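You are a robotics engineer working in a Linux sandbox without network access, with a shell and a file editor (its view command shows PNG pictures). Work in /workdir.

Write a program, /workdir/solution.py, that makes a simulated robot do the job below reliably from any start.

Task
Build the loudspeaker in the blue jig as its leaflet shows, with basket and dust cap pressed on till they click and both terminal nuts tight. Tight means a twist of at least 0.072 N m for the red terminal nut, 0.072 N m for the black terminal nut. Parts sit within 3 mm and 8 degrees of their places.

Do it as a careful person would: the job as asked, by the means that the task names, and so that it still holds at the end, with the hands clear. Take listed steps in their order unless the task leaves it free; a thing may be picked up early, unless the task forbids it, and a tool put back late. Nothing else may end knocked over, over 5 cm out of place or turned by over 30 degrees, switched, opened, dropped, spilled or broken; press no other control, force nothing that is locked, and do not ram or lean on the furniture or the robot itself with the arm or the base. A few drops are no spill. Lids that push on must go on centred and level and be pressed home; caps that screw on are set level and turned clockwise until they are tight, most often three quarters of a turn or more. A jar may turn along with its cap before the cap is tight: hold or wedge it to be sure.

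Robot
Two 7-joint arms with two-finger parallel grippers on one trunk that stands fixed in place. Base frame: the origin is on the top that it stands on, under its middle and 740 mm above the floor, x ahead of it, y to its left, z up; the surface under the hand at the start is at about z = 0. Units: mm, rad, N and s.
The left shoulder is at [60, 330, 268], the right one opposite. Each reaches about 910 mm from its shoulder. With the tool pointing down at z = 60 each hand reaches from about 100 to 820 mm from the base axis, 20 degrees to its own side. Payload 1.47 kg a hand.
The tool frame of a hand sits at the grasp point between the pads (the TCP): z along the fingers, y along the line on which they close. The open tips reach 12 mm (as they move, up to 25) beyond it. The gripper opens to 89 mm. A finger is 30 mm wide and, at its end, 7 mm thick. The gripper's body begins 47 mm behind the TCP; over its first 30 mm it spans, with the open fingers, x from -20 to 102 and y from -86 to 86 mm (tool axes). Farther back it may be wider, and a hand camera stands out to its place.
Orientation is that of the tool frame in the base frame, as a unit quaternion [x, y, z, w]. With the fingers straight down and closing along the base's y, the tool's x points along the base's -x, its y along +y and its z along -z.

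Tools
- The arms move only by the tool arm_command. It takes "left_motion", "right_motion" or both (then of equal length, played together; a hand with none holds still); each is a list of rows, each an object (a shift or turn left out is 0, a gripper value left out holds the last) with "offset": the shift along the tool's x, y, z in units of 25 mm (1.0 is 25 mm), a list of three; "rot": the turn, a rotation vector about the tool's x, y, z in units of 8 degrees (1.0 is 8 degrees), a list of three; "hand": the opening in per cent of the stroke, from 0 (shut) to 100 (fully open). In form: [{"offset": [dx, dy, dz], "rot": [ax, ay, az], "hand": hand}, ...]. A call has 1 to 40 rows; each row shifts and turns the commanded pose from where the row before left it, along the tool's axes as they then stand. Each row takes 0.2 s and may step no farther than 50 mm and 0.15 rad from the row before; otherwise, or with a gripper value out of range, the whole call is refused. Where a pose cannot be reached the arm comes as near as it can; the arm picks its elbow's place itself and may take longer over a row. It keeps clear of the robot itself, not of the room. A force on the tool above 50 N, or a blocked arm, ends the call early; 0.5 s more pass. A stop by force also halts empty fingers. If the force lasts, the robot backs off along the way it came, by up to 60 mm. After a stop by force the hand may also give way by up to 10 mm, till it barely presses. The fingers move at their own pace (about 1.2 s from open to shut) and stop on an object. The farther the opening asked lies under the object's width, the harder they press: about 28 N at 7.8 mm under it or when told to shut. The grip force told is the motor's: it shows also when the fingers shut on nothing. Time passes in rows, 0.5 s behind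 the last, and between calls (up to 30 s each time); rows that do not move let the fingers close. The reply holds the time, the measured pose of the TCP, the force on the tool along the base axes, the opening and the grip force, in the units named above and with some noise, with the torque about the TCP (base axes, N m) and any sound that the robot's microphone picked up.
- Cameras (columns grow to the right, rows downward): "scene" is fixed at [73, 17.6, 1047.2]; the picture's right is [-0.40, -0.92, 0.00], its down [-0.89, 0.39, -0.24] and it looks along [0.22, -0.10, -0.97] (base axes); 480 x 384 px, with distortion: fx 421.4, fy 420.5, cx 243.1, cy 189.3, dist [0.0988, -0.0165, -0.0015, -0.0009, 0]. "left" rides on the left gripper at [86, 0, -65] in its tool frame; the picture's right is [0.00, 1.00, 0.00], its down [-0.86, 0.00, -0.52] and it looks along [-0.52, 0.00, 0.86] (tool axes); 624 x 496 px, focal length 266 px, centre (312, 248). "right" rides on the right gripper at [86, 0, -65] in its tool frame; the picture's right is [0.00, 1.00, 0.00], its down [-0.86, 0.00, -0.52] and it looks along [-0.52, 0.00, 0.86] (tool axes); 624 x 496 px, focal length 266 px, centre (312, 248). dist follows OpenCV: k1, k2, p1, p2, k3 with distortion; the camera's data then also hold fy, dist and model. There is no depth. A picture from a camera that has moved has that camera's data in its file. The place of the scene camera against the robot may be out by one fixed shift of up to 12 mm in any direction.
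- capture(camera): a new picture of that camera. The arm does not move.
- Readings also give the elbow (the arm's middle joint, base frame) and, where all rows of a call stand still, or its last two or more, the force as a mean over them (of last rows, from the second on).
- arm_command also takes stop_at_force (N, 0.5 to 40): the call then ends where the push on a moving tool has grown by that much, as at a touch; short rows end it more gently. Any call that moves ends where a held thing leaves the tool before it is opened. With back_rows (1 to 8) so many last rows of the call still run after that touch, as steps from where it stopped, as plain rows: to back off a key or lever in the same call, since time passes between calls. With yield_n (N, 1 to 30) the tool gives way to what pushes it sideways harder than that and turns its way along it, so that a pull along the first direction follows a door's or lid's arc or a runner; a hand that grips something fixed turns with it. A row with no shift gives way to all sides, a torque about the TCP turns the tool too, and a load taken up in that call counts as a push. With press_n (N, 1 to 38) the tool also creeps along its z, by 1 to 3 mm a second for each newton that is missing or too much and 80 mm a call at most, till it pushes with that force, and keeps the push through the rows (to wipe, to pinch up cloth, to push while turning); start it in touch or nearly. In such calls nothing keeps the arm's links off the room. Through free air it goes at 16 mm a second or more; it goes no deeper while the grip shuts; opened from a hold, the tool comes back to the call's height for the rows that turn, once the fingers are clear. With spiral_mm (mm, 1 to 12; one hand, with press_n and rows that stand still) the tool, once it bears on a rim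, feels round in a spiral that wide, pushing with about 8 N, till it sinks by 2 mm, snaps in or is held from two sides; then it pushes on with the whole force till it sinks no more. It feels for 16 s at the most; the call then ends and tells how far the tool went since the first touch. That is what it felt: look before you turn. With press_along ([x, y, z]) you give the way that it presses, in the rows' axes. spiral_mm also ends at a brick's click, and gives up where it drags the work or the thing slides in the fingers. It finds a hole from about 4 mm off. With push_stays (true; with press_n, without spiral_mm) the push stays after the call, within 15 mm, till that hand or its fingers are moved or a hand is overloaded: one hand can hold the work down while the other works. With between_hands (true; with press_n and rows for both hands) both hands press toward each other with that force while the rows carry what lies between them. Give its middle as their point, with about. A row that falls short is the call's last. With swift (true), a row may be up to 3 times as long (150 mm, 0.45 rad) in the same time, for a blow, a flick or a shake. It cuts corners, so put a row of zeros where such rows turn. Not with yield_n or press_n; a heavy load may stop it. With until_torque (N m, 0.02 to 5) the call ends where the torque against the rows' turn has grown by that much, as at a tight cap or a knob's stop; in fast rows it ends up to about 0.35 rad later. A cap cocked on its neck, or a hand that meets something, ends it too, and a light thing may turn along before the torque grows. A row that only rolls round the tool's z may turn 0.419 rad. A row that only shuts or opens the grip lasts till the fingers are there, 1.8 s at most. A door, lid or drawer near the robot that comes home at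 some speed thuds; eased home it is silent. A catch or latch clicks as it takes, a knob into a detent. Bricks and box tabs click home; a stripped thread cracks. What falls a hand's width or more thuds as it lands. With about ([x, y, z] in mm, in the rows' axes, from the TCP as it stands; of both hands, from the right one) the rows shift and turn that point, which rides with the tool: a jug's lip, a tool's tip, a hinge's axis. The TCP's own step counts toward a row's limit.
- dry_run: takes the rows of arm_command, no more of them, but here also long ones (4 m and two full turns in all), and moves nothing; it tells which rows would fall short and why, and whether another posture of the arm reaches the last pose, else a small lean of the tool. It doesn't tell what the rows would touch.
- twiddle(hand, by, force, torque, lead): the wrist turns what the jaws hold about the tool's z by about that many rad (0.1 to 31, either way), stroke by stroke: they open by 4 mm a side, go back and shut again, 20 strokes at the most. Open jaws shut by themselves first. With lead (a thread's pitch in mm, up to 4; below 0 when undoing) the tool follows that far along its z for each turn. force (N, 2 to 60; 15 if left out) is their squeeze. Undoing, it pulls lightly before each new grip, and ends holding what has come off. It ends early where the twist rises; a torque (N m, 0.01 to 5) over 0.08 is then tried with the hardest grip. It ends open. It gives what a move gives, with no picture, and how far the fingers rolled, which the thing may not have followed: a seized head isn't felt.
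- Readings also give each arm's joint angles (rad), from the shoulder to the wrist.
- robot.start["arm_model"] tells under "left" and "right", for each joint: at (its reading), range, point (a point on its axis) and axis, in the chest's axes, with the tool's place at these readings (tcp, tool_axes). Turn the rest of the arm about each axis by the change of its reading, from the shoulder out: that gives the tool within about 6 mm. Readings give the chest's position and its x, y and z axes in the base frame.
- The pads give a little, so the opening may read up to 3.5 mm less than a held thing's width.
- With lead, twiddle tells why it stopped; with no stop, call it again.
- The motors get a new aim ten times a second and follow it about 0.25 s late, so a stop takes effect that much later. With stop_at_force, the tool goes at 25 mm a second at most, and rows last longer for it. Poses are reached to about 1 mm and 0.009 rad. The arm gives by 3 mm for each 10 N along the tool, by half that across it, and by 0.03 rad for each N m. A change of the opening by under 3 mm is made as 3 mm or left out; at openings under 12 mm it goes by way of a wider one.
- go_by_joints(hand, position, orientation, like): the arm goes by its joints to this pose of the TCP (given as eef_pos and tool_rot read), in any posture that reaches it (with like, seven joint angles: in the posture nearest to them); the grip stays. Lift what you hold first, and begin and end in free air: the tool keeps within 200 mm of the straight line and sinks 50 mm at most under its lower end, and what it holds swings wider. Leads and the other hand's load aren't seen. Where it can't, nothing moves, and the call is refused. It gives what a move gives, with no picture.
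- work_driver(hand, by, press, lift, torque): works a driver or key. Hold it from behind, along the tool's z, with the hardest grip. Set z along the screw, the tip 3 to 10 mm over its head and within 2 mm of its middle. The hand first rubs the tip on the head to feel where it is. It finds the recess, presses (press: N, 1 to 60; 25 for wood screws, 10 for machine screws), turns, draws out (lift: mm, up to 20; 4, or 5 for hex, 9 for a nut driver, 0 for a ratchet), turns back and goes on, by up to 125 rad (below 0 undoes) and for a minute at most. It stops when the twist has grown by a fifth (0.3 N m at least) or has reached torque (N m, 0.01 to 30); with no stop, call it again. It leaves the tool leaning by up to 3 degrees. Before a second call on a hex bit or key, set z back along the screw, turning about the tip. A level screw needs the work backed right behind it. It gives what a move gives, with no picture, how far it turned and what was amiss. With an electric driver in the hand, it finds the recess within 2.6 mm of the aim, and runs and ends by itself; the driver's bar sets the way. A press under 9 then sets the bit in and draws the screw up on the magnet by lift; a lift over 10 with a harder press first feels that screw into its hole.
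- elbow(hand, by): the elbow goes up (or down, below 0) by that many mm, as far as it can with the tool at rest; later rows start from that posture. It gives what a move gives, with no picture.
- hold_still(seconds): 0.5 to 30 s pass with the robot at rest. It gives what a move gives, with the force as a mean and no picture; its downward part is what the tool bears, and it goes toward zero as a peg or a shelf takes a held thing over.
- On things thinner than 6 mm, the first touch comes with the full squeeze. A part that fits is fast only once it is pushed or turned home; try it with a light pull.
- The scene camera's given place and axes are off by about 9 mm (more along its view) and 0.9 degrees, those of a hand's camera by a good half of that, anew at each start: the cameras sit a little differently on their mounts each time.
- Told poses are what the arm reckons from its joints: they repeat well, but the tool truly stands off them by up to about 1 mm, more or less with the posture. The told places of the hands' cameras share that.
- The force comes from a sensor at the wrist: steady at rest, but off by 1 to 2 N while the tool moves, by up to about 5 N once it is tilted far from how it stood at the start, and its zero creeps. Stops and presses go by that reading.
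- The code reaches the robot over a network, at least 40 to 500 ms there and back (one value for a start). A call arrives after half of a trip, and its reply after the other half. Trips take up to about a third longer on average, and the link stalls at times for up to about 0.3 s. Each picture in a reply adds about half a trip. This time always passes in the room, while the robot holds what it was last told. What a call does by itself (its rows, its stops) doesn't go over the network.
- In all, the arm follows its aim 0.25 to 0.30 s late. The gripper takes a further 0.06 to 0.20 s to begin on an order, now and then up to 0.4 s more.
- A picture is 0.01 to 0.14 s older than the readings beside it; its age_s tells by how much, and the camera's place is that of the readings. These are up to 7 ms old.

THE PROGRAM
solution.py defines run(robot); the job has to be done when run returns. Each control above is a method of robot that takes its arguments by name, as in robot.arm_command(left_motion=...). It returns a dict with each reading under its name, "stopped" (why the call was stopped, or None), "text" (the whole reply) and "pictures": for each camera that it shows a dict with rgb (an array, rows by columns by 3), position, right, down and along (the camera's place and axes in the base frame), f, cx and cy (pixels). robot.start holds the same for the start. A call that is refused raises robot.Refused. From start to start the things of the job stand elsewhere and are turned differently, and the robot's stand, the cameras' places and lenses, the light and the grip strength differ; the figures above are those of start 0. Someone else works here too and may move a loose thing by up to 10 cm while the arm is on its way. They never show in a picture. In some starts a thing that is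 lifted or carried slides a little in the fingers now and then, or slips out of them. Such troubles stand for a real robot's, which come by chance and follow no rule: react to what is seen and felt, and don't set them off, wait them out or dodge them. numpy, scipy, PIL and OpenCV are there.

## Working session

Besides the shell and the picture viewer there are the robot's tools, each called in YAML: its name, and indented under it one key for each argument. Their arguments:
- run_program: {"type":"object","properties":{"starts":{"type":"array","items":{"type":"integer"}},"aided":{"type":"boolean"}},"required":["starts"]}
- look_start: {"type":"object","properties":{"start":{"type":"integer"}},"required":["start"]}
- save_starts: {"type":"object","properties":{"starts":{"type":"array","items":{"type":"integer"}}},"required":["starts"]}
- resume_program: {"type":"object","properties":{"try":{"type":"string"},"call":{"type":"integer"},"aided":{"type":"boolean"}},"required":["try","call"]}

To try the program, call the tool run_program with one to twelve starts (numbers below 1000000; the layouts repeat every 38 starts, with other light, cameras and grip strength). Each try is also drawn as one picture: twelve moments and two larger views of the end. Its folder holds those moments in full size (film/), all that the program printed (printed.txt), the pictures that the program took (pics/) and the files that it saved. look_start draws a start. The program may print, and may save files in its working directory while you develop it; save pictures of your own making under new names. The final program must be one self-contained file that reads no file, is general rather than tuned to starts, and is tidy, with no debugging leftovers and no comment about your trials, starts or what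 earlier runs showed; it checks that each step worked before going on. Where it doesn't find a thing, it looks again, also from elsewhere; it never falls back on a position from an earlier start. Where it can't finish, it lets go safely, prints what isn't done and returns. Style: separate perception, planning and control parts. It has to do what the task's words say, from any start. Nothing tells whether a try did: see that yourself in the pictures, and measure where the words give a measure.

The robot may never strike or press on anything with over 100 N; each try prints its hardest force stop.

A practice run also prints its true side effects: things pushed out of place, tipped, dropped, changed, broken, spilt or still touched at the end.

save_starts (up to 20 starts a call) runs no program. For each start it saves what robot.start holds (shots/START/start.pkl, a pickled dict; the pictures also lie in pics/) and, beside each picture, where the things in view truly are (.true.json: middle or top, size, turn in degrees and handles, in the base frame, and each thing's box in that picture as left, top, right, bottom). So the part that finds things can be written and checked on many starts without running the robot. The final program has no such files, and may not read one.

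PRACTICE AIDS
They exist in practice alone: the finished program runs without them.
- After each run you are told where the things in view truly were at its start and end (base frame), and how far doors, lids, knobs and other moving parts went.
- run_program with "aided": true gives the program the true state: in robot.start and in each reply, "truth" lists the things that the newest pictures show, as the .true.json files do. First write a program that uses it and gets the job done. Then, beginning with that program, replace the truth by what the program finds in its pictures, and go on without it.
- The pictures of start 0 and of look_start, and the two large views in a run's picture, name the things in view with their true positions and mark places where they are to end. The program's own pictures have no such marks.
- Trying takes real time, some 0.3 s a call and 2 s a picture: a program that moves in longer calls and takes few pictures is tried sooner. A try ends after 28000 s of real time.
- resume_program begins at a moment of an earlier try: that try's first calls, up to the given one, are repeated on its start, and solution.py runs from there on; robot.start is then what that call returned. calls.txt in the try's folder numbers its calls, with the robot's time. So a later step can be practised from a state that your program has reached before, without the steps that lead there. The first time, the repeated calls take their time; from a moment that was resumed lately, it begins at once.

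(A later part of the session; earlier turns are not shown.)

```bash
cd /workdir && ls && wc -l src/*.py && cat mk.sh && ls runs 2>/dev/null | tail -15
```

```text
__pycache__
dev
hp
lg
mk.sh
pics
pr
runs
shots
solution.py
src
start0
v
   114 src/a_geometry.py
   296 src/b_models.py
   308 src/c_vision.py
   262 src/d_finding.py
   151 src/e_scene.py
   323 src/f_planning.py
   342 src/g_grasps.py
   181 src/h_arm.py
   129 src/i_looking.py
   257 src/j_handling.py
   337 src/k_task.py
  2700 total
#!/bin/sh
cd /workdir; cat src/*.py dev/tail.py "$@" > solution.py; python -m py_compile solution.py
python dev/lint.py solution.py
063_start264
063_start265
064_start258
065_start258
066_start266
066_start267
066_start268
066_start269
066_start270
066_start271
066_start272
066_start273
066_start274
066_start275
066_start276
```

```bash
cd /workdir && cat src/k_task.py
```

```text
# ======================================================================================
# Control: the job
# ======================================================================================

ATTEMPTS = 25
LIGHTEST_PRESS, HARDEST_PRESS = 12.0, 42.0
TIGHT = 0.12
NUT_PITCH, NUT_TURNS = 0.8, 6
LOOSE_FIT = 3, 2, 2, (5, 3, 2, 1.5, 1.5)
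SETBACKS = (Trouble, ValueError, IndexError, cv2.error)


class Builder(Handler):
    """Builds the loudspeaker with the right hand.

    `turns` tells how far each nut has been turned, and `lean` is the level part of the basket's axis.
    """

    def __init__(self, robot):
        super().__init__(robot)
        self.done, self.turns, self.lean = set(), Counter(), np.zeros(3)

    def measure_basket(self, views):
        """Measures the basket anew, as it has some play in the jig and may have been tipped."""
        basket = self.scene.built[BASKET_STEP]
        tipped, support = refine(basket, views, self.scene.around(basket), *LOOSE_FIT)
        self.lean = tipped.pose[:3, 2] * [1, 1, 0] * (support > GOOD_MATCH)
        fitted, support = refine(basket, views, self.scene.around(basket), 3, 1, 1)
        print('  basket', step_between(self.scene.jig.pose, fitted.pose).round(1), round(support, 2), np.degrees(self.lean[:2]).round(1))  # DEV
        if support > GOOD_MATCH:
            basket.pose = levelled(fitted, basket.place[2])

    def inspect(self, step, heights):
        """Checks that a part sits on its seat, at one of some heights above it, and measures it anew."""
        scene, thing = self.scene, self.scene.built[step]
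        views = [self.look()]
        for _ in range(3):
            views += self.look_at(thing, [view.eye for view in views])
            if BASKET_STEP in self.done:
                self.measure_basket(views)
            for seat in [shift(z=height) @ seat_of(scene, step) for height in heights]:
                guess = Thing(step.shape, seat)
                fitted, support = refine(guess, views, scene.around(thing), *LOOSE_FIT)
                print('  built', thing.shape, step_between(seat, fitted.pose).round(1), round(support, 2), sits(fitted, seat))  # DEV
                NOTE('built', fitted, views, scene.around(thing))  # DEV
                if (support > (FAINT_MATCH if step.shape is DUST_CAP else GOOD_MATCH) and sits(fitted, seat)
                        and (step.shape is not GASKET or evenly_tinted(fitted, views, scene.around(thing)))):
                    thing.pose = levelled(fitted, fitted.place[2] if step.shape in NUTS.values() else seat[2, 3])
                    return True
        return False

    def confirm(self, step, heights, fast=False):
        """Makes sure that a part sits on its seat. If it does not, it counts as loose again, unless it is fast."""
        if not self.inspect(step, heights) and not fast:
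            self.done.discard(step)
            self.turns[step.shape] = 0
            self.lose(self.scene.built.pop(step))
            raise Trouble(f'the {step.shape} does not sit right')

    def check_work(self):
        """Makes sure that the basket, once it is on, still sits right in the jig."""
        if BASKET_STEP in self.done:
            self.arm.come_clear()
            if not self.inspect(BASKET_STEP, [0]):
                self.done.discard(BASKET_STEP)
                raise Mishap('the work no longer sits in the jig')

    def fit(self, step):
        """Brings a part to its seat, unless it has fallen into it."""
        scene, seat = self.scene, shift(z=step.proud) @ seat_of(self.scene, step)
        goal = Thing(step.shape, seat)
        in_the_way = [thing for thing in scene.overhanging(goal, seat[2, 3] - 4) if thing.shape is not step.shape]
        self.clear_away(in_the_way, [goal])
        thing, self.arm.heard = self.search(step.shape), ''
        if sits(thing, shift(z=step.rest) @ seat_of(scene, step)):
            scene.loose.remove(thing)
        else:
            self.place(thing, step, seat)
        scene.built[step] = goal

    def place(self, thing, step, seat):
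        """Puts a part on its seat. If its grip does not suit or it has slid, it is set down and taken anew."""
        seats = [shift(z=1.5) @ seat @ spin for spin in (ALL_ROUND if step.shape.round else ALL_ROUND[:1])]
        lower = self.insert if step.central or step.shape is GASKET else self.slip_on

        def ways_for(load, least=0.3):
            return placings(self.planner, load, seats, self.arm.posture, least)

        for limit in (0.9, 1.0, 1.1, 1.2, 1.4, 1.6):
            if self.take(thing, ways_for):
                way = self.head_for(ways_for(self.scene.load, -0.5), f'fit the {step.shape}')
                if not self.load_has_slid(limit):
                    self.arm.heard = ''
                    lower(step, shift(z=-1.5) @ way.pose)
                    self.release(way)
                    return
                print(f'The {step.shape} has slid in the fingers.')
            self.set_aside()
            thing = self.search(step.shape)
        raise Trouble(f'no grip suits the {step.shape}')

    def insert(self, step, pose):
        """Lowers the hand to a pose. If the part catches on an edge, feels round for the way in.

        A part that clicks is on its seat even if the hand stands too high.
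        """
        arm, end = self.arm, shift(z=-1.5 if step.central else 1.0) @ pose
        arm.glide(shift(z=step.mouth + 5) @ pose, stop_at_force=TOUCH)
        for _ in range(2):
            arm.line(shift(z=arm.aim[2, 3] - end[2, 3] + 2) @ end)
            arm.line(end, 1.5, stop_at_force=TOUCH if step.central else 3)
            print('  seat', step_between(pose, arm.pose).round(1), arm.reading('contact_force'), bool(arm.reply['stopped']))  # DEV
            self.feel_load()
            if arm.pose[2, 3] - pose[2, 3] < (1.4 if step.central else 2.0) or clicked(arm.heard):
                return
        if step.central:
            arm.play([{}] * 2, press_n=6, spiral_mm=4)
            print('  spiral', step_between(pose, arm.pose).round(1), arm.reading('contact_force'))  # DEV
        if arm.pose[2, 3] - pose[2, 3] > 2.5 and not clicked(arm.heard):
            raise Trouble(f'the {step.shape} does not go in')

    def slip_on(self, step, pose):
        """Lowers the held part over its stud, trying spots round about while it stands on the stud's tip.

        The work tips under a light push, so depth proves nothing. Eased back, a part that is on stops bearing on the
        work while it is still below the tip; or it draws the work up with it.
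        """
        arm, mouth = self.arm, shift(z=step.mouth - step.proud) @ pose
        arm.glide(shift(z=7) @ mouth, stop_at_force=TOUCH)
        zero = arm.bearing()
        for side in (0 * UP, 0 * UP, *1.2 * toward(np.arange(0.0, 360, 60))):
            arm.line(shift(*side[:2], 3) @ mouth)
            arm.line(shift(*side[:2], -5.5) @ mouth, 1.5, stop_at_force=TOUCH)
            print('  stud', step_between(mouth, arm.pose).round(1)[:3], arm.reading('contact_force'), zero, bool(arm.reply['stopped']))  # DEV
            self.feel_load()
            while arm.aim[2, 3] < mouth[2, 3] + 2:
                arm.line(shift(z=1.5) @ arm.aim)
                if arm.bearing() - zero < (0.45 if arm.aim[2, 3] < mouth[2, 3] - 2 else -1.2):
                    print('  on', step_between(mouth, arm.pose).round(1)[:3], arm.reading('contact_force'))  # DEV
                    arm.line(shift(*side) @ pose, 1.5, stop_at_force=TOUCH)
                    return
                print('  eased', step_between(mouth, arm.pose).round(1)[:3], arm.reading('contact_force'))  # DEV
        raise Trouble(f'the {step.shape} does not go on its stud')

    def press_on(self, thing, hardest, draw=(0, 0, 0)):
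        """Sets the fingertips on a part, draws it along a little if asked, and presses up to some force or a click.

        The load spreads open fingers a little. The opening asked follows that, or they would jerk back.
        """
        arm, (opening, height) = self.arm, PRESS_SPOTS[thing.shape]
        yaws = heading(thing.place - self.planner.chain.shoulder) + np.array([0, 25, -25, 180])
        arm.set_opening(opening)
        ways = reaches_down(self.planner, thing.place + (height + 4) * UP, yaws, opening, arm.posture, [thing])
        pose = shift(z=self.overreach) @ self.head_for(ways, f'press on the {thing.shape}').pose
        arm.glide(pose, stop_at_force=TOUCH)
        zero = arm.reading('contact_force')
        arm.line(shift(z=-5) @ arm.aim, 0.25)
        if any(draw):
            pose = shift(*draw) @ pose
            arm.line(shift(*draw) @ arm.aim, 0.25)
        for _ in range(25):
            force = arm.reading('contact_force') - zero
            print('  press', step_between(pose, arm.pose).round(1)[:3], force.round(1), arm.opening, arm.heard)  # DEV
            if force[2] > (LIGHTEST_PRESS if clicked(arm.heard) else hardest):
                break
            sideways = 0.7 * (pose - arm.pose)[:3, 3] + 0.1 * force
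            arm.line(shift(*sideways[:2], -1.5) @ arm.aim, 0.5, opening and arm.opening)
        arm.line(pose, 3, opening and (opening + arm.opening) / 2)
        arm.rise(30)

    def press_home(self, thing):
        self.press_on(thing, HARDEST_PRESS)
        if not clicked(self.arm.heard):
            raise Trouble(f'the {thing.shape} did not click', tries=4)

    def level_basket(self):
        """Eases the empty basket back onto its seat, if work on its terminals has left it tipped."""
        if np.degrees(length(self.lean)) > 1.8 and all(step.shape is not SPIDER for step in self.scene.built):
            print('Easing the basket back onto its seat.')
            draw, self.lean = 2.0 * unit(self.lean), np.zeros(3)
            self.press_on(self.scene.built[BASKET_STEP], LIGHTEST_PRESS, draw)
            self.check_work()

    def screw_down(self, step):
        """Runs a nut down its stud stroke by stroke, and tightens it."""
        arm, nut, grip = self.arm, self.scene.built[step], GRIPS[step.shape][0]
        seat = seat_of(self.scene, step)[:3, 3]
        tips = np.r_[(seat + nut.place)[:2] / 2, seat[2] + grip.height]
        ways = reaches_down(self.planner, tips, range(0, 360, 15), grip.width + 7, arm.posture, [nut], 1.0)
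        arm.set_opening(grip.width + 7)
        way = self.head_for(sorted(ways, key=lambda way: way.posture[6]), f'turn the {nut.shape}')
        sweep = min(270.0, np.degrees(self.planner.chain.high[6] - way.posture[6]) - 5)
        snug = False
        for _ in range(20):
            arm.glide(shift(z=max(nut.place[2] - seat[2], 0) / 2 + self.overreach) @ way.pose, stop_at_force=TOUCH)
            zero = arm.reading('torque')[2]
            arm.set_opening(0)
            self.feel_nut(nut)
            tight = snug and self.tighten(zero)
            snug = not snug and self.stroke(nut, sweep)
            print('  stroke', round(sweep), step_between(way.pose, arm.pose).round(1), arm.reading('contact_force'), arm.reading('torque')[2], bool(snug), arm.heard)  # DEV
            self.feel_nut(nut)
            arm.set_opening(grip.width + 4.5)
            arm.rise(14)
            if tight:
                return
            arm.set_opening(way.opening)
            arm.swing(way.hover, way.posture)
        raise Trouble(f'the {nut.shape} does not get tight', tries=3)

    def stroke(self, nut, sweep):
        """Turns the held nut under a light push, slowly near the ends of its thread. Tells if it has become snug."""
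        angles = []
        while sum(angles) < sweep - 4:
            brisk = 0.1 < self.turns[nut.shape] + sum(angles) / 360 < NUT_TURNS - 0.3
            angles.append(min(22.5 if brisk else 9.0, sweep - sum(angles)))
        roll = self.arm.posture[6]
        stopped = self.arm.play([{'rot': [0, 0, angle / 8]} for angle in angles], until_torque=0.06, press_n=3)
        turns = (self.arm.posture[6] - roll) / (2 * np.pi)
        self.turns[nut.shape] += turns
        nut.pose = shift(z=-NUT_PITCH * turns) @ nut.pose
        return bool(stopped)

    def feel_nut(self, nut):
        """Checks that the fingers hold a nut. If they do not, lets go and checks that the work is still in the jig."""
        arm, width = self.arm, GRIPS[nut.shape][0].width
        if abs(arm.opening - width) > 3:
            arm.set_opening(FULL_OPENING if arm.opening > width else width + 7)
            arm.rise(30)
            self.check_work()
            raise Trouble(f'the fingers missed the {nut.shape}')

    def tighten(self, zero):
        """Turns the held nut on in small steps, while the wrist at rest feels it bind. Tells if it has become tight."""
        arm = self.arm
        twists = [0.0]
        while len(twists) < (24 if max(twists) > 0.035 else 3) and min(twists[-2:]) < TIGHT:
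            arm.line(arm.aim @ turn(z=3))
            twists.append(arm.reading('torque')[2] - zero)
        print('  twists', np.array(twists))  # DEV
        return min(twists[-2:]) >= TIGHT

    def do(self, step):
        """Carries out a step, or what is left of it."""
        print('  ---', step.shape, self.arm.reply['t'], self.robot.n)  # DEV
        self.level_basket()
        if step not in self.scene.built:
            self.fit(step)
            self.confirm(step, [0 if clicked(self.arm.heard) else step.rest], fast=clicked(self.arm.heard))
        elif step.shape is not BASKET:
            self.confirm(step, {step.rest, step.rest / 2, 0}, fast=self.turns[step.shape] > 2)
        if step.shape in PRESS_SPOTS:
            self.press_home(self.scene.built[step])
        elif step.shape in NUTS.values():
            self.screw_down(step)
        if not step.rest or self.inspect(step, [0]):
            self.done.add(step)

    def check_over(self):
        """Looks at the finished work, and fits anew any gasket segment that has moved since it was laid."""
        for step in [step for step in STEPS[:-1] if step.shape is GASKET]:
            self.persist(self.do, step)
        self.check_work()

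    def persist(self, action, *arguments):
        """Tries an action several times, and puts things in order between the tries."""
        repeats = Counter()
        for attempt in range(ATTEMPTS):
            try:
                if attempt or self.scene.load:
                    self.empty_hand()
                if self.lost:
                    self.find_lost()
                elif attempt > 1:
                    self.check_work()
                return action(*arguments)
            except SETBACKS as trouble:
                print(f'Trouble: {trouble}.')
                if not isinstance(trouble, Trouble): print(_tb.format_exc())  # DEV
                repeats[str(trouble)] += 1
                if isinstance(trouble, Trouble) and repeats[str(trouble)] >= trouble.tries:
                    break
        raise Mishap('too many tries failed')

    def empty_hand(self):
        """Sets down what the hand still holds, or notes that it has dropped it, and lifts the hand."""
        arm, scene = self.arm, self.scene
        if self.holds():
            arm.back_out()
            self.set_aside()
            return
        if scene.load:
            self.lose(Thing(scene.load.shape, arm.pose @ scene.load.pose))
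        elif arm.reading('finger_force') > 5:
            arm.set_opening(arm.opening + 5)
        scene.load = None
        arm.back_out()

    def withdraw(self):
        self.empty_hand()
        self.arm.come_clear()

    def let_go(self):
        """Lowers what the hand holds onto whatever is under it, and lets go of it there."""
        arm, start = self.arm, self.arm.aim
        if self.holds():
            arm.line(shift(z=-arm.hand.lowest(start) - 3) @ start, 5, stop_at_force=3)
            arm.set_opening(arm.opening + 7)
            self.scene.load = None
            arm.line(start, 15)


def clicked(sounds):
    return bool(re.search('snap|click', sounds))


def run(robot):
    builder = Builder(robot)
    try:
        builder.park_left_arm()
        builder.explore()
        builder.persist(builder.feel_table)
        print('  prepared', builder.scene.missing(), round(builder.overreach, 1), builder.arm.bias.round(1), step_between(CAMERA_MOUNT, builder.camera.mount).round(1))  # DEV
        for step in STEPS:
            builder.persist(builder.do, step)
        builder.check_over()
    except (Mishap, *SETBACKS) as trouble:
        print(f'Giving up: {trouble}.')
    try:
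        if builder.scene.jig:
            builder.persist(builder.withdraw)
    except Mishap:
        print('The hand could not be taken clear.')
        with contextlib.suppress(Trouble):
            builder.let_go()
    not_done = [step.shape.name for step in STEPS if step not in builder.done]
    print('Not done: ' + ', '.join(not_done) if not_done else 'The loudspeaker is built.')
```

```bash
cd /workdir && cat src/j_handling.py && cat pr lg hp dev/tail.py dev/x1.py
```

```text
# ======================================================================================
# Control: handling loose parts
# ======================================================================================


class Handler(Observer):
    """Picks parts up and sets them down.

    `overreach` is how much farther the fingertips reach than modelled, and `failed` are the grasps that went wrong.
    """

    def __init__(self, robot):
        super().__init__(robot)
        self.overreach, self.failed = 0.0, []

    def feel_table(self):
        """Touches the table, to learn how far the fingertips reach as the camera reckons it."""
        arm, spots = self.arm, free_spots(self.scene, MAGNET, self.scene.jig.place)
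        ways = (way for spot in spots for way in reaches_down(self.planner, spot, range(0, 360, 30), 20, arm.posture))
        arm.set_opening(20)
        way = self.head_for(ways, 'touch the table')
        arm.glide(shift(z=7) @ way.pose, stop_at_force=TOUCH)
        if not arm.line(shift(z=-7) @ way.pose, 1.0, stop_at_force=4):
            raise Trouble('the table was not felt')
        self.overreach = arm.pose[2, 3] - way.pose[2, 3]
        arm.glide(way.hover)

    def search(self, shape):
        """Gives a loose part, after looking again from elsewhere while one like it is missing."""
        scene = self.scene
        for look_again in (self.look_all_over, self.look_under_cone, self.look_round_jig, self.look_all_over):
            if shape in scene.missing():
                look_again(shape)
        known = [thing for thing in scene.loose if thing.shape is shape]
        if not known:
            raise Trouble(f'the {shape} was not found', tries=5)
        return max(known, key=lambda thing: thing.place[2] > 20)

    def look_all_over(self, shape):
        area = self.scene.area(self.scene.jig.place, 1000)
        self.survey(area, 8)
        self.take_stock(area, shape)

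    def look_under_cone(self, shape):
        for cone in [thing for thing in self.scene.loose if thing.shape is CONE]:
            area = self.scene.area(cone.middle, 120)
            self.clear_away([cone], [Thing(CONE, cone.pose)])
            self.survey(area, 3)
            self.take_stock(area, shape)

    def look_round_jig(self, shape):
        jig = self.scene.jig
        self.look_from(low_viewpoints(self.planner, self.camera, jig, self.arm.hand))
        self.take_stock(self.scene.area(jig.place, 160), shape)

    def clear_away(self, things, waiting):
        """Moves some things away from others, which wait for their turn."""
        for thing in things:
            print(f'Moving the {thing.shape} out of the way.')
            self.take(thing, waiting=waiting)
            self.set_aside([other.middle for other in waiting])

    def open_ways(self, ways):
        """Yields the ways that are unlike those that have failed, and that the arm has a route to."""
        cut_off = []
        for way in ways:
            if (all(length(step_between(way.pose, pose)) > 22 for pose in self.failed)
                    and all(length((way.posture - posture) * JOINT_COSTS) > 0.7 for posture in cut_off)):
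                if self.planner.route(self.arm.posture, way.posture, Hand(way.opening, self.scene.load)):
                    yield way
                else:
                    cut_off.append(way.posture)

    def head_for(self, ways, purpose):
        """Goes to the start of the first of some ways that the arm gets to. Gives that way."""
        for way in itertools.islice(self.open_ways(ways), 6):
            try:
                self.arm.travel(way.hover, way.posture)
                return way
            except NoWay:
                self.failed.append(way.pose)
        self.failed = []
        raise Trouble(f'there is no way to {purpose}')

    def free(self, thing, waiting):
        """Makes a thing fit to be taken, by moving its neighbours or by drawing it into the open. Gives the thing."""
        planner, scene, start = self.planner, self.scene, self.arm.posture
        for attempt in range(6):
            movable = [other for other in scene.loose if other.shape in GRIPS and other not in (thing, *waiting)]
            in_the_way = [other for other in scene.overhanging(thing, thing.highest) if other in movable]
            if not in_the_way:
                grasp = next(self.open_ways(grasps(planner, thing, start)), None)
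                will_do = grasp and (grasp.easy or attempt > 3)
                drag = None if will_do else next(self.open_ways(drags(planner, thing, start)), None)
                if drag:
                    thing = self.drag(thing, drag)
                    continue
                if grasp:
                    return thing
                in_the_way = (blockers(planner, self.open_ways(grasps(planner, thing, start, movable)), movable)
                              or blockers(planner, drags(planner, thing, start, movable), movable))
            if not in_the_way:
                break
            self.clear_away(in_the_way, [*waiting, thing])
        self.failed = []
        scene.loose.sort(key=lambda other: other is thing)
        views = self.look_at(thing)
        self.locate(thing, views + self.look_at(thing, [view.eye for view in views]))
        raise Trouble(f'there is no way to take the {thing.shape}')

    def approach(self, thing, way):
        """Goes to the start of a way to a thing and measures the thing. Gives the pose that the way now leads to."""
        arm, hold = self.arm, inverse(way.pose) @ thing.pose
        arm.spread(way.opening)
        views = self.look_at(thing, [carry(way.hover, self.camera.mount[:3, 3])])
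        self.failed.append(way.pose)
        arm.travel(way.hover, way.posture)
        self.failed.pop()
        self.locate(thing, views + [self.look()])
        return thing.pose @ inverse(hold) @ shift(z=-self.overreach)

    def drag(self, thing, way):
        """Draws a thing over the table with the fingertips. Gives it as it is found afterwards."""
        arm, pull = self.arm, shift(*(way.path[-1] - way.hover)[:3, 3])
        pose = self.approach(thing, way)
        if length(step_between(way.pose, pose)[3:]) > 4:
            return thing
        print(f'Drawing the {thing.shape} into the open.')
        self.failed.append(way.pose)
        self.lose(thing)
        arm.glide(shift(z=6) @ pose, stop_at_force=TOUCH)
        if arm.line(shift(z=-3) @ pose, 0.5, stop_at_force=3):
            arm.line(shift(z=-1) @ arm.aim)
        print('  drag', pull[:2, 3].round(), pose[:3, 1:3].T.round(1).tolist(), step_between(pose, arm.pose).round(1), arm.reading('contact_force'))  # DEV
        arm.line(pull @ arm.aim, 4, stop_at_force=12)
        print('  drag', step_between(pose, arm.pose).round(1), arm.reading('contact_force'), arm.reply['stopped'])  # DEV
        arm.line(shift(z=5) @ arm.aim)
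        arm.glide(shift(*(way.hover - way.pose)[:3, 3]) @ arm.aim, 15)
        self.find_lost()
        self.search(thing.shape)
        alike = [other for other in self.scene.loose if other.shape is thing.shape]
        return min(alike, key=lambda other: apart(other.pose, pull @ thing.pose))

    def choose_grasp(self, thing, suits):
        """The best grasp of a thing, if possible one that suits; and whether it does."""
        options = self.open_ways(grasps(self.planner, thing, self.arm.posture))
        best = next(options)
        for grasp in itertools.takewhile(lambda grasp: suits and not grasp.lean, itertools.chain([best], options)):
            if grasp.square and suits(Load(thing.shape, inverse(grasp.pose) @ thing.pose, grasp.width)):
                return grasp, True
        return best, False

    def take(self, thing, suits=None, waiting=()):
        """Picks up a loose thing, if it can in a way that suits. Tells whether it does."""
        arm, scene = self.arm, self.scene
        for _ in range(3):
            thing = self.free(thing, waiting)
            grasp, suited = self.choose_grasp(thing, suits)
            pose = self.approach(thing, grasp)
            if length(step_between(grasp.pose, pose)[3:]) < 4:
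                break
        else:
            raise Trouble(f'it is not clear how the {thing.shape} lies')
        self.failed.append(pose)
        self.lose(thing)
        suited = self.reach_in(pose) and suited
        if thing.shape is TOP_PLATE:
            self.check_face(thing)
        arm.set_opening(0)
        scene.load = Load(thing.shape, inverse(arm.pose) @ thing.pose, grasp.width)
        scene.load.pose[1, 3] = carry(inverse(pose), thing.place)[1]
        print('  down', thing.shape, 'lean', grasp.lean, grasp.width, arm.opening, suited, step_between(pose, arm.pose).round(1))  # DEV
        self.feel_load()
        self.measure_grip()
        self.failed.pop()
        if thing.shape in REVERSIBLE and abs(pitch_for(scene.load.pose) - np.mean(PITCHES)) > 90:
            scene.load.pose = scene.load.turned_over().pose
        arm.glide(hover_over(shift(*(grasp.hover - grasp.pose)[:3, 3]) @ pose, arm.hand, UP, 0), 15)
        arm.entry = arm.aim
        self.feel_load()
        return suited

    def reach_in(self, pose):
        """Brings the fingers round a thing. Tells if they got all the way; a thing that lies askew stops them early."""
        arm = self.arm
        try:
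            arm.glide(pose, stop_at_force=TOUCH)
            return True
        except Trouble:
            if length((arm.pose - pose)[:3, 3]) > 3.5:
                raise
            arm.line(arm.aim @ shift(z=-1))
            return False

    def check_face(self, thing):
        """Makes sure from close by which way up a thing lies."""
        if is_other_way_up(thing, self.arm.look()):
            self.scene.loose.append(thing.turned_over())
            self.lost = None
            raise Trouble(f'the {thing.shape} lies the other way up')

    def holds(self):
        return self.scene.load and abs(self.arm.opening + 1 - self.scene.load.width) < 4.5

    def feel_load(self):
        if not self.holds():
            raise Trouble(f'the fingers do not hold the {self.scene.load.shape}')

    def measure_grip(self):
        """Measures how the closing fingers have moved the part, while it still lies where it did."""
        load, view = self.scene.load, self.arm.look()
        held = Thing(load.shape, view.tool @ load.pose)
        fitted, support = refine(held, [view], self.scene.around(held), 4, 0.05)
        print('  grip', step_between(load.pose, inverse(view.tool) @ fitted.pose).round(1), round(support, 2))  # DEV
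        NOTE('grip', held, [view], self.scene.around(held))  # DEV
        if support > 0.7 and (load.shape is GASKET or length(fitted.skin() - held.skin()).max() > 1.4):
            load.pose = inverse(view.tool) @ fitted.pose

    def load_has_slid(self, limit=1.1):
        """Checks how the held part sits in the fingers."""
        load, view = self.scene.load, self.arm.look()
        self.feel_load()
        fitted, slide = sliding(Thing(load.shape, view.tool @ load.pose), view)
        print('  load', self.arm.opening, step_between(load.pose, inverse(view.tool) @ fitted.pose).round(1), round(slide, 1))  # DEV
        NOTE('load', Thing(load.shape, view.tool @ load.pose), [view])  # DEV
        if slide > limit:
            load.pose = inverse(view.tool) @ fitted.pose
        return slide > limit

    def release(self, way):
        """Lets go of the load and lifts the hand."""
        self.arm.set_opening(way.opening)
        self.views, self.lost, self.scene.load = [], None, None
        self.arm.rise(way.hover[2, 3] - self.arm.aim[2, 3])

    def set_aside(self, shunned=(), spare_tries=1):
        """Sets the held part down where it is easy to take, away from some places and from anything that it meets."""
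        arm, scene, load = self.arm, self.scene, self.scene.load
        spots = list(itertools.islice(free_spots(scene, load.shape, arm.pose[:3, 3], shunned), 10))
        way = self.head_for(settings_down(self.planner, load, spots, arm.posture), f'put the {load.shape} down')
        doubt = 5.0 if self.load_has_slid() else 1.5
        thing = Thing(load.shape, way.pose @ load.pose)
        if not arm.line(shift(z=doubt + 3.5) @ way.pose, stop_at_force=TOUCH):
            arm.line(shift(z=-doubt) @ way.pose, 1.0, stop_at_force=3)
        elif spare_tries and self.holds():
            arm.back_out()
            return self.set_aside([*shunned, thing.middle], spare_tries - 1)
        print('  aside', way.pose[:3, 3].round(), round(tilt_of(thing.pose)), step_between(way.pose, arm.pose).round(1))  # DEV
        self.feel_load()
        self.release(way)
        if tilt_of(thing.pose) > 1:
            self.lose(thing)
            self.find_lost()
        else:
            scene.loose.insert(0, Thing(load.shape, levelled(thing, 0)))


#!/bin/sh
grep '^#' /workdir/runs/$1*/log.txt | sed -E 's/^# +//; s/ +/ /g; s/\[ /[/g; s/-0\. /0 /g; s/([0-9])\. /\1 /g; s/ \]/]/g; s/-0\.\]/0]/g; s/ 0 0 0\]/]/g' | cut -c1-${2:-170}
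#!/bin/sh
# lg RUN FROM TO : compact call log
sed -E "s/\"right joints allow[^\"]*\",? ?//; s/'right_motion': //; s/'hand': 'right', //; s/'like': \[[^]]*\]//; s/'rot': \[-?0.0, -?0.0, -?0.0\]//; s/; the commanded pose[^'\"]*//; s/ \(right hand\)//; s/the force on the tool changed by as much as was asked/force/; s/arm_command/ac/; s/go_by_joints/gj/; s/\[[-0-9., ]*\] (\[[^0-9-].*|\[\])$/\1/; s/'offset': //; s/'head pan[^']*',? ?//; s/, /,/g" /workdir/runs/$1*/log.txt | awk -v a=${2:-0} -v b=${3:-99999} '$1+0>0{n=$1} n>=a&&n<=b' | grep -v -e ' capture ' -e 'ac {(1,{})}' | cut -c1-${4:-220}
#!/bin/sh
for r in /workdir/runs/$1*; do echo $(basename $r) $(grep -o "hardest press[^']*" $r/log.txt | tail -1) $(grep -o "stops so far[^']*" $r/log.txt | tail -1) $(grep -o "heard: [^']*" $r/log.txt | grep -v snap | sort | uniq -c); done | grep -e hardest -e stops -e heard


# ---- development wrapper
import pickle as _pk, time as _time, traceback as _tb
np.set_printoptions(suppress=True, linewidth=200)
_S=[];_N=[];_B=[]
def NOTE(tag,thing,views,others=()): _N.append((tag,thing.shape.name,thing.pose.copy(),[v.index for v in views],views[0].camera.mount.copy() if views else None,[(o.shape.name,o.pose.copy()) for o in others]))
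_vi=Arm.view_in
def _view_in(self,reply):
    v=_vi(self,reply);p=dict(reply['pictures'][self.side],w=self.opening,tag='',truth=reply.get('truth'),call=self.robot.n);p['rgb']=cv2.imencode('.png',v.rgb)[1];v.index=len(_S);_S.append(p);return v
Arm.view_in=_view_in
_bi=Builder.__init__
def _init(self,robot): _bi(self,robot);_B.append(self)
Builder.__init__=_init
def _state(b):
    T=lambda t:t and (t.shape.name,t.pose.copy());s=b.scene
    return dict(wall=s.wall,jig=T(s.jig),leaflet=T(s.leaflet),loose=[T(t) for t in s.loose],built=[T(s.built.get(k)) for k in STEPS],load=T(b.scene.load),mount=b.camera.mount,hue=b.camera.table_hue,bias=b.arm.bias,over=b.overreach,q=b.arm.posture)
def restore(b,st):
    SH={s.name:s for s in STOCK+[JIG,LEAFLET]};T=lambda t:t and Thing(SH[t[0]],t[1]);s=b.scene
    s.wall,s.jig,s.leaflet,s.loose,s.built=st['wall'],T(st['jig']),T(st['leaflet']),[T(t) for t in st['loose']],{k:T(t) for k,t in zip(STEPS,st['built']) if t}
    b.scene.load=st['load'] and Load(SH[st['load'][0]],st['load'][1],GRIPS[SH[st['load'][0]]][0].width);b.camera.mount=st['mount'];b.camera.table_hue=st['hue'];b.arm.bias=st['bias'];b.overreach=st['over']
class _Spy:
    def __init__(s,r): s.r=r;s.start=r.start;s.Refused=r.Refused;s.n=0;s.f=open('log.txt','w');s.states={}
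    def __getattr__(s,name):
        def call(**k):
            if _B: s.states[s.n]=_state(_B[-1])
            a={x:(y if not x.endswith('motion') else (len(y),{p:np.round(q,3).tolist() for p,q in y[0].items()})) for x,y in k.items() if x not in('orientation',)}
            a={x:(np.round(y,2).tolist() if x in('position','like') else y) for x,y in a.items()}
            try: r=getattr(s.r,name)(**k)
            except s.Refused as e: print('REFUSED',name,a,e,file=s.f,flush=True);print('  REFUSED',name,e);raise
            s.n+=1;extra=[l for l in r['text'].split('\n') if not re.match(r'(left_|right_|chest|t:|picture)',l)]
            print(s.n,name,a,'->',*[r.get(x) for x in('t','right_eef_pos','right_contact_force','right_torque','right_width','right_finger_force','right_joint angles')],extra,file=s.f,flush=True) if name!='capture' else print(s.n,'capture',len(_S),file=s.f)
            return r
        return call
_run=run;_print=print
def run(robot):
    global print
    spy=_Spy(robot)
    def print(*a,file=None,**k):
        if file is None:
            _print('#',*a,file=spy.f,flush=True)
            if str(a[0]).startswith('  '): return
        _print(*a,file=file,**k)
    try: (globals().get('experiment') or _run)(spy)
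    finally:
        _pk.dump(dict(shots=_S,notes=_N,states=spy.states),open('rec.pkl','wb'));_print('cpu',round(_time.process_time()))
def resume(robot,run,n=None):
    b=Builder.__new__(Builder);R=_pk.load(open(f'/workdir/runs/{run}/rec.pkl','rb'))
    if 'right' not in robot.start.get('pictures',{}) or 'arm_model' not in robot.start:
        print('  start keys',list(robot.start));s0=_pk.load(open(f"/workdir/shots/{int(run.split('start')[1].split('_')[0])%38}/start.pkl",'rb'));robot.start={**s0,**robot.start,'pictures':{'right':R['shots'][0]}}
    b.__init__(robot);restore(b,R['states'][n or max(R['states'])]);b.arm.aim=b.arm.pose;return b
```

```bash
cd /workdir && cat src/h_arm.py; grep -n "" runs/066_start271/log.txt | sed -n '/black terminal nut/,$p' | head -50 | cut -c1-220
```

```text
# ======================================================================================
# Control: the arm
# ======================================================================================

TOUCH = 5.0


class Trouble(Exception):
    """A step did not go as planned. It is worth so many tries."""

    def __init__(self, message, tries=np.inf):
        super().__init__(message)
        self.tries = tries


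class NoWay(Trouble):
    """The arm cannot get to a pose."""


class Mishap(Exception):
    """Something went wrong that another try will not mend."""


class Arm:
    """One arm and its camera. Its poses are given as the camera's pictures reckon them.

    `aim` is the pose last asked for, and `entry` is where the hand last was in free air.
    """

    def __init__(self, robot, side, scene):
        self.robot, self.side, self.reply = robot, side, robot.start
        self.planner = Planner(Chain(robot.start, side), scene)
        self.camera = Camera(robot.start['pictures'][side])
        self.bias, self.heard = np.zeros(3), ''
        self.aim = self.entry = self.pose

    def reading(self, name):
        return np.array(self.reply[f'{self.side}_{name}'], float)

    @property
    def pose(self):
        pose = shift(*self.reading('eef_pos') + self.bias)
        pose[:3, :3] = Rotation.from_quat(self.reading('tool_rot')).as_matrix()
        return pose

    @property
    def posture(self):
        return self.reading('joint angles')

    @property
    def opening(self):
        return float(self.reading('width'))

    @property
    def hand(self):
        return Hand(self.opening, self.planner.scene.load)

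    def view_in(self, reply):
        return View(reply['pictures'][self.side], self.camera, self.opening, self.reading('eef_pos'))

    def look(self):
        """Takes a picture once the arm has come to rest."""
        self.play([{}], self.aim)
        view = self.view_in(self.robot.capture(camera=self.side))
        change = (view.tool - self.pose)[:3, 3]
        self.bias, self.aim = self.bias + change, shift(*change) @ self.aim
        return view

    def bearing(self):
        """The upward force on the hand at rest."""
        self.play([{}] * 4, self.aim)
        return self.reading('contact_force')[2]

    def order(self, control, aim, **arguments):
        """Calls a control that leads to an aim (None if it is not known). Gives the reason if it was stopped."""
        try:
            self.reply = control(**arguments)
        except self.robot.Refused as refusal:
            raise NoWay(f'a move was refused: {refusal}') from None
        self.heard += str(self.reply.get('heard', ''))
        self.aim = self.pose if aim is None or self.reply['stopped'] else aim
        return self.reply['stopped']

    def play(self, rows, aim=None, **options):
        return self.order(self.robot.arm_command, aim, **{f'{self.side}_motion': rows}, **options)

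    def line(self, pose, stride=30.0, opening=None, **options):
        """Goes straight to a pose. Gives the reason if it was stopped.

        The arm takes a row's shift in tenths of a millimetre, so what is left over goes into the next row.
        """
        start, step = self.aim, step_between(self.aim, pose)
        count = min(int(max(length(step[:3]) / stride, length(step[3:]) / 7)) + 1, 40)
        axes = np.array([nudged(start, step * row / count)[:3, :3] for row in range(count)])
        offsets = np.diff(np.cumsum(step[:3] @ axes / count, 0).round(1), axis=0, prepend=0)
        rows = [{'offset': (offset / 25).tolist(), 'rot': (angles / count / 8).tolist()}
                for offset, angles in zip(offsets, step[3:] @ axes)]
        if opening:
            rows[0]['hand'] = 100 * opening / FULL_OPENING
        stopped = self.play(rows, pose, **options)
        if stopped and "on the row's line" in stopped:
            way = unit(step[:3])
            self.aim = shift(*way * (way @ (self.pose - pose)[:3, 3])) @ pose
        return stopped

    def glide(self, pose, stride=30.0, **options):
        """Goes straight to a pose, where nothing should be in the way. An arm that is blocked goes back."""
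        start = self.aim
        for _ in range(2):
            stopped = self.line(pose, stride, **options)
            if stopped and 'blocked' in stopped:
                self.line(start, stride)
                raise NoWay('the arm was blocked', tries=3)
            if stopped and (self.planner.scene.load or 'left the tool' not in stopped):
                raise Trouble(stopped.split(';')[0])
            if length((self.pose - pose)[:3, 3]) < 3:
                return
            self.aim = self.pose
        raise Trouble('the hand fell short')

    def rise(self, least=0.0):
        """Lifts the hand, with what it holds, clear of whatever lies on the table."""
        self.glide(hover_over(self.aim, self.hand, UP, least), 15)
        self.entry = self.aim

    def back_out(self):
        """Takes the hand back the way that it came in."""
        self.glide(shift(*(self.entry - self.aim)[:3, 3]) @ self.aim, 15)
        self.rise()

    def set_opening(self, opening):
        return self.play([{'hand': float(np.clip(100 * opening / FULL_OPENING, 0, 100))}], self.aim)

    def spread(self, opening):
        """Sets the opening of the empty hand. It comes out of a tight place before it opens wide."""
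        hemmed_in = reaches_back(self.posture) or self.planner.room_clearance(self.posture[None], Hand(opening)) < 25
        if hemmed_in and opening > self.opening + 10:
            self.come_clear()
        self.set_opening(opening)

    def come_clear(self):
        """Takes the hand into the open, high over the middle of the kit."""
        self.travel(tool_pose((340, self.planner.scene.wall + 360, 260), 0))

    def swing(self, pose, posture):
        """Goes to a pose by the joints. An arm that is blocked on the way goes back."""
        def go(pose, posture):
            stopped = self.order(self.robot.go_by_joints, pose, hand=self.side, like=posture.tolist(),
                                 position=(pose[:3, 3] - self.bias).tolist(),
                                 orientation=Rotation.from_matrix(pose[:3, :3]).as_quat().tolist())
            self.entry = self.aim
            return stopped

        start, stopped = (self.aim, self.posture), go(pose, posture)
        if stopped and 'blocked' in stopped:
            go(*start)
            raise NoWay('the arm was blocked')
        if stopped:
            raise Trouble(stopped.split(';')[0])

    def travel(self, pose, posture=None):
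        """Goes to a pose in free air, around whatever is in the way."""
        if posture is None:
            postures, found = self.planner.postures([[pose]])
            if not found[0]:
                raise NoWay('a pose is out of reach')
            posture = postures[0, 0]
        stop = None
        for attempt in range(3):
            route = self.planner.route(self.posture, posture, self.hand, barred=stop)
            if not route:
                break
            with contextlib.suppress(NoWay):
                for stop in route:
                    self.swing(pose if stop is route[-1] else self.planner.chain.tools(stop[None])[0], stop)
                return
            if attempt == 1:
                self.glide(self.planner.sidestep(self.posture, self.hand) @ self.aim)
        raise NoWay('there is no clear way for the arm')
```

```bash
cd /workdir && ./pr 066_start271 150 | grep -n -e '---' -e Trouble | head -40; ./pr 066_start271 150 | sed -n '/--- black terminal nut/,+40p' | head -70
```

```text
20:--- pole plate 131.6 66
33:--- copper ring 214.0 115
40:--- ring magnet 255.9 140
47:--- top plate 299.0 166
55:--- basket 342.3 195
78:--- black collar 459.7 262
87:--- red collar 503.1 291
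96:--- red nut 544.9 320
117:--- black nut 739.3 423
134:Trouble: the black nut does not sit right.
136:--- black nut 839.1 491
143:Trouble: it is not clear how the black nut lies.
146:--- black nut 894.6 520
172:Trouble: the fingers do not hold the black nut.
174:--- black nut 1056.9 605
215:Trouble: the gasket segment is not where it was.
217:--- black nut 1351.6 758
221:Trouble: the gasket segment is not where it was.
223:--- black nut 1381.5 777
227:Trouble: the gasket segment is not where it was.
229:--- black nut 1411.2 796
233:Trouble: the gasket segment is not where it was.
235:--- black nut 1441.1 815
239:Trouble: the gasket segment is not where it was.
241:--- black nut 1471.2 834
245:Trouble: the gasket segment is not where it was.
247:--- black nut 1501.0 853
251:Trouble: the gasket segment is not where it was.
253:--- black nut 1530.5 872
257:Trouble: the gasket segment is not where it was.
259:--- black nut 1560.1 891
263:Trouble: the gasket segment is not where it was.
265:--- black nut 1589.7 910
269:Trouble: the gasket segment is not where it was.
271:--- black nut 1619.4 929
275:Trouble: the gasket segment is not where it was.
277:--- black nut 1649.1 948
281:Trouble: the gasket segment is not where it was.
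283:--- black nut 1679.1 967
287:Trouble: the gasket segment is not where it was.
```

```bash
cd /workdir && ./pr 066_start271 170 | sed -n '96,145p'; for r in runs/06[236]_*; do grep -h -A0 -e '^#   stud' $r/log.txt; done | sed -E 's/ +/ /g' | awk '{print $NF}' | sort | uniq -c
```

```text
--- red nut 544.9 320
locate red nut [-0.3 0.1 -0.6] [333.6 -394.5 -0.2] 0.95
down red nut lean 0 20.5 20.8 True [0 0.3 0.4 0 -0.1 0]
grip [-0.3 0.1 0] 0.94
load 20.8 [-0.4 0.1 0] 0.3
stud [0 -0.4 -5.9] [-0.2 0.3 -1.2] 0.0 False
on [-0.2 -0.3 -4.3] [0.6 0.1 -1.9]
basket [1.2 -0.1 28.3 0.2 0 -1] 0.78 [0 -0.2]
built red nut [0 -0.6 0.8 -0.6 -0.3 0] 0.91 True
stroke 270 [-0.7 0.2 2.6 -0.2 -0.3 89.7] [-0.8 -0.4 3.1] 0.02 False 
stroke 270 [-0.7 1 1.8 -0.1 -0.1 89.5] [-2 0.1 4.6] 0.01 False 
stroke 270 [-0.5 0.4 1.7 -0.1 -0.3 89.5] [-1 -1 3.] 0.02 False 
stroke 270 [-0.5 0.2 0.9 0 -0.3 89.7] [-0.7 -1 3.5] 0.02 False 
stroke 270 [-0.4 0.4 1.3 -0.2 -0.2 90] [-1.5 -0.4 3.4] 0.02 False 
stroke 270 [-0.6 0.3 0.3 -0.1 0 89.8] [-1.6 -1.1 3.3] 0.02 False 
stroke 270 [-0.4 0.3 0.3 0.1 -0.5 89.5] [-1.9 0.1 2.8] 0.02 False 
stroke 270 [-0.9 0.2 0.9 0.2 -0.2 98.7] [-0.4 -1.2 0.1] -0.05 True 
twists [0 0.07 0.09 0.11 0.14 0.14]
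stroke 270 [-0.3 -0.1 0.6 0.3 -0.2 -14.5] [-0.5 -0.3 0] 0.15 False 
basket [1.8 -1 28.1 0 -0.3 -1.2] 0.83 [-0.4 0]
built red nut [0 0.1 -0.2 -0.9 -0.7 0] 0.85 True
--- black nut 739.3 423
locate black nut [-0.1 0 0.2] [343.1 -41.2 0.4] 0.99
down black nut lean 0 20.5 20.8 True [0 -0.1 -0.3 0 0.2 0.1]
grip [0.4 0.1 0] 0.97
load 20.8 [0.5 0 0] 0.4
stud [-0.7 0.4 -2.2] [-0.2 -0.4 0] -0.4 True
eased [0.2 0.2 -0.3] [-0.2 -0.5 -0.6]
eased [0 0.4 0.6] [-0.3 -0.6 -0.5]
eased [0.1 0.2 2.5] [-0.2 -0.5 -0.5]
stud [-0.9 -0.2 -4.1] [-0.6 -0.5 0.5] -0.4 True
on [0.1 0.1 -3.1] [-0.2 -0.4 -0.5]
basket [1.5 -0.2 28.5 0 0 -0.8] 0.82 [0 0.]
built black nut [-1.8 0.2 -0.3 -0.1 -0.4 0] 0.33 True
basket [1.5 -0.5 28.4 -0.1 0 -0.8] 0.8 [0 0.2]
built black nut [-1 -0.5 -1.8 -0.7 0.3 0] 0.37 True
basket [1.5 -0.5 28.2 -0.1 -0.1 -0.8] 0.77 [-0.1 0]
built black nut [-0.1 -0.4 0 -0.9 2 0] 0.4 True
Trouble: the black nut does not sit right.
found black nut [310 -140 78.] 91 0.77
--- black nut 839.1 491
either way [87.51 66.76 0.61] [93.16 66.94 0.65]
locate black nut [2.7 14 0.2 5.6 -4.9 178.8] [312.6 -126 77.7] 0.65
either way [89.93 67.44 0.81] [91.14 67.24 0.83]
locate black nut [-2.8 -13.8 -0.1 13.3 -5.9 179.3] [309.8 -139.7 77.6] 0.83
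either way [87.9 67.11 0.75] [89.35 67.03 0.7]
locate black nut [0 0 -0.4 2.6 -3.4 -0.2] [309.8 -139.8 77.2] 0.75
Trouble: it is not clear how the black nut lies.
basket [1.4 -0.3 28 0.1 0 -0.6] 0.77 [0 0.]
built basket [0.1 -0.6 -0.3 0 0 -0.8] 0.78 True
    116 --
    119 False
     27 True
```

```bash
cd /workdir && for r in runs/0[456][0-9]_*; do [ -f $r/log.txt ] && ./pr $(basename $r) 100 | awk -v r=$(basename $r) '/^---/{s=$2" "$3} /^(stud|on |eased)/{ if ($1=="stud") printf "\n%s %s: %s", r, s, $0; else if ($1=="on") printf "  => ON"; } /^Trouble/{printf "  !! %s",$0}' ; done | grep -A1 -e 'True' | grep -v '^--' | grep -e '^05[5-9]' -e '^06' | cut -c1-170
```

```text
062_start210 red collar: stud [0.5 0.5 -3.7] [0.5 0.2 0.4] 0.1 True  => ON
062_start210 red nut: stud [-0.4 -0.1 -5.9] [-0.1 0.1 0.3] 0.3 False  => ON
062_start216 black collar: stud [-0.1 -0.3 -2.8] [0.1 0.4 -0.7] -0.9 True
062_start216 black collar: stud [0.2 -0.1 -5.2] [0.1 0.4 -0.7] -0.9 False  => ON
062_start220 red nut: stud [-0.2 -0.3 -2.8] [0.4 0.5 0.2] 0.2 True
062_start220 red nut: stud [-0.3 -0.1 -5.6] [0 0.4 -0.3] 0.2 False  => ON
063_start262 black collar: stud [0.1 -0.4 -2.5] [0.6 0.4 -0.2] -0.5 True
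063_start262 black collar: stud [0.2 -0.1 -5.3] [0.4 0 -0.6] -0.5 False  => ON
063_start262 red collar: stud [-0.1 -0.2 -2.5] [0.6 0.3 -0.3] -0.2 True
063_start262 red collar: stud [-0.1 -0.1 -3.2] [0.5 -0.3 -0.3] -0.2 True
063_start262 red collar: stud [1.5 0.3 -1.5] [0.6 -0.2 0.2] -0.2 True
063_start262 red collar: stud [0.5 1.4 -2.7] [0.4 -0.3 -0.5] -0.2 True
063_start262 red collar: stud [-0.3 1.5 -5.3] [0.9 0 -0.3] -0.2 False  => ON
063_start262 black nut: stud [0.1 0 -3] [0.8 -0.1 -0.2] 0.0 True
063_start262 black nut: stud [-0.4 0 -5.6] [0.6 0.1 -1.1] 0.0 False  => ON
063_start263 red collar: stud [0 0.3 -3.1] [0.4 0.4 -0.6] -0.7 True
063_start263 red collar: stud [-0.1 0.3 -6] [0.3 0.5 -1] -0.7 False  => ON
063_start263 red nut: stud [-0.1 0 -2] [0.1 -0.6 0.1] -0.5 True
063_start263 red nut: stud [0.1 -0.3 -2] [0.6 0 -0.2] -0.5 True
063_start263 red nut: stud [1.2 -0.2 -1.4] [-0.1 0.3 0.2] -0.5 True
063_start263 red nut: stud [0.7 1.4 -1.6] [0.5 0.1 -0.3] -0.5 True
063_start263 red nut: stud [-0.5 0.9 -5] [-0.5 0.8 0.7] -0.5 False  => ON
063_start265 black collar: stud [0 0.5 -2.7] [-1.4 0.1 0.3] 0.4 True
063_start265 black collar: stud [0 0.3 -5.7] [-1.5 -0.3 0.4] 0.4 False  => ON
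066_start268 red nut: stud [-0.1 0.1 -2.1] [-0.3 -0.3 0.8] -0.2 True
066_start268 red nut: stud [0.1 -0.2 -2.4] [0.4 -0.4 0.1] -0.2 True
066_start268 red nut: stud [0.9 -0.1 -1.5] [-0.4 0 1] -0.2 True
066_start268 red nut: stud [0.9 1.3 -5.6] [-0.9 -0.1 1.4] -0.2 False
066_start271 black nut: stud [-0.7 0.4 -2.2] [-0.2 -0.4 0] -0.4 True
066_start271 black nut: stud [-0.9 -0.2 -4.1] [-0.6 -0.5 0.5] -0.4 True  => ON  !! Trouble: the black nut does not sit right.  !! Trouble: it is not clear how the black n
066_start272 black collar: stud [0.1 0 -5.5] [0.2 -0.7 0.4] 0.6 False  => ON
066_start273 black nut: stud [-0.2 -0.2 -2.8] [-0.6 -0.5 -0.3] -0.1 True
066_start273 black nut: stud [-0.3 -0.1 -2.7] [-0.7 -0.2 0] -0.1 True
066_start273 black nut: stud [0.4 -0.2 -2.2] [-0.7 -0.5 0.7] -0.1 True
066_start273 black nut: stud [0.1 0.6 -1.9] [-0.9 -0.7 0.5] -0.1 True
066_start273 black nut: stud [-0.9 0.8 -2.2] [-0.5 -0.5 0.2] -0.1 True
066_start273 black nut: stud [-1.5 -0.1 -5.6] [-1.1 -0.9 0.1] -0.1 False  => ON  !! Trouble: stopped in row 6 (right hand): the held thing left the tool.  !! Trouble: sto
066_start275 black collar: stud [-0.1 -0.4 -3.7] [-0.2 0 0.1] 0.2 True  => ON
066_start275 red collar: stud [-0.2 -0.1 -5.4] [-0.4 -0.1 0.2] 0.3 False  => ON
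066_start275 black nut: stud [-0.7 0.2 -3] [0.1 -0.2 0.1] 0.2 True
066_start275 black nut: stud [-0.1 0.4 -4.9] [0 0 -0.9] 0.2 False  => ON  !! Trouble: stopped (right hand): the held thing left the tool.
```

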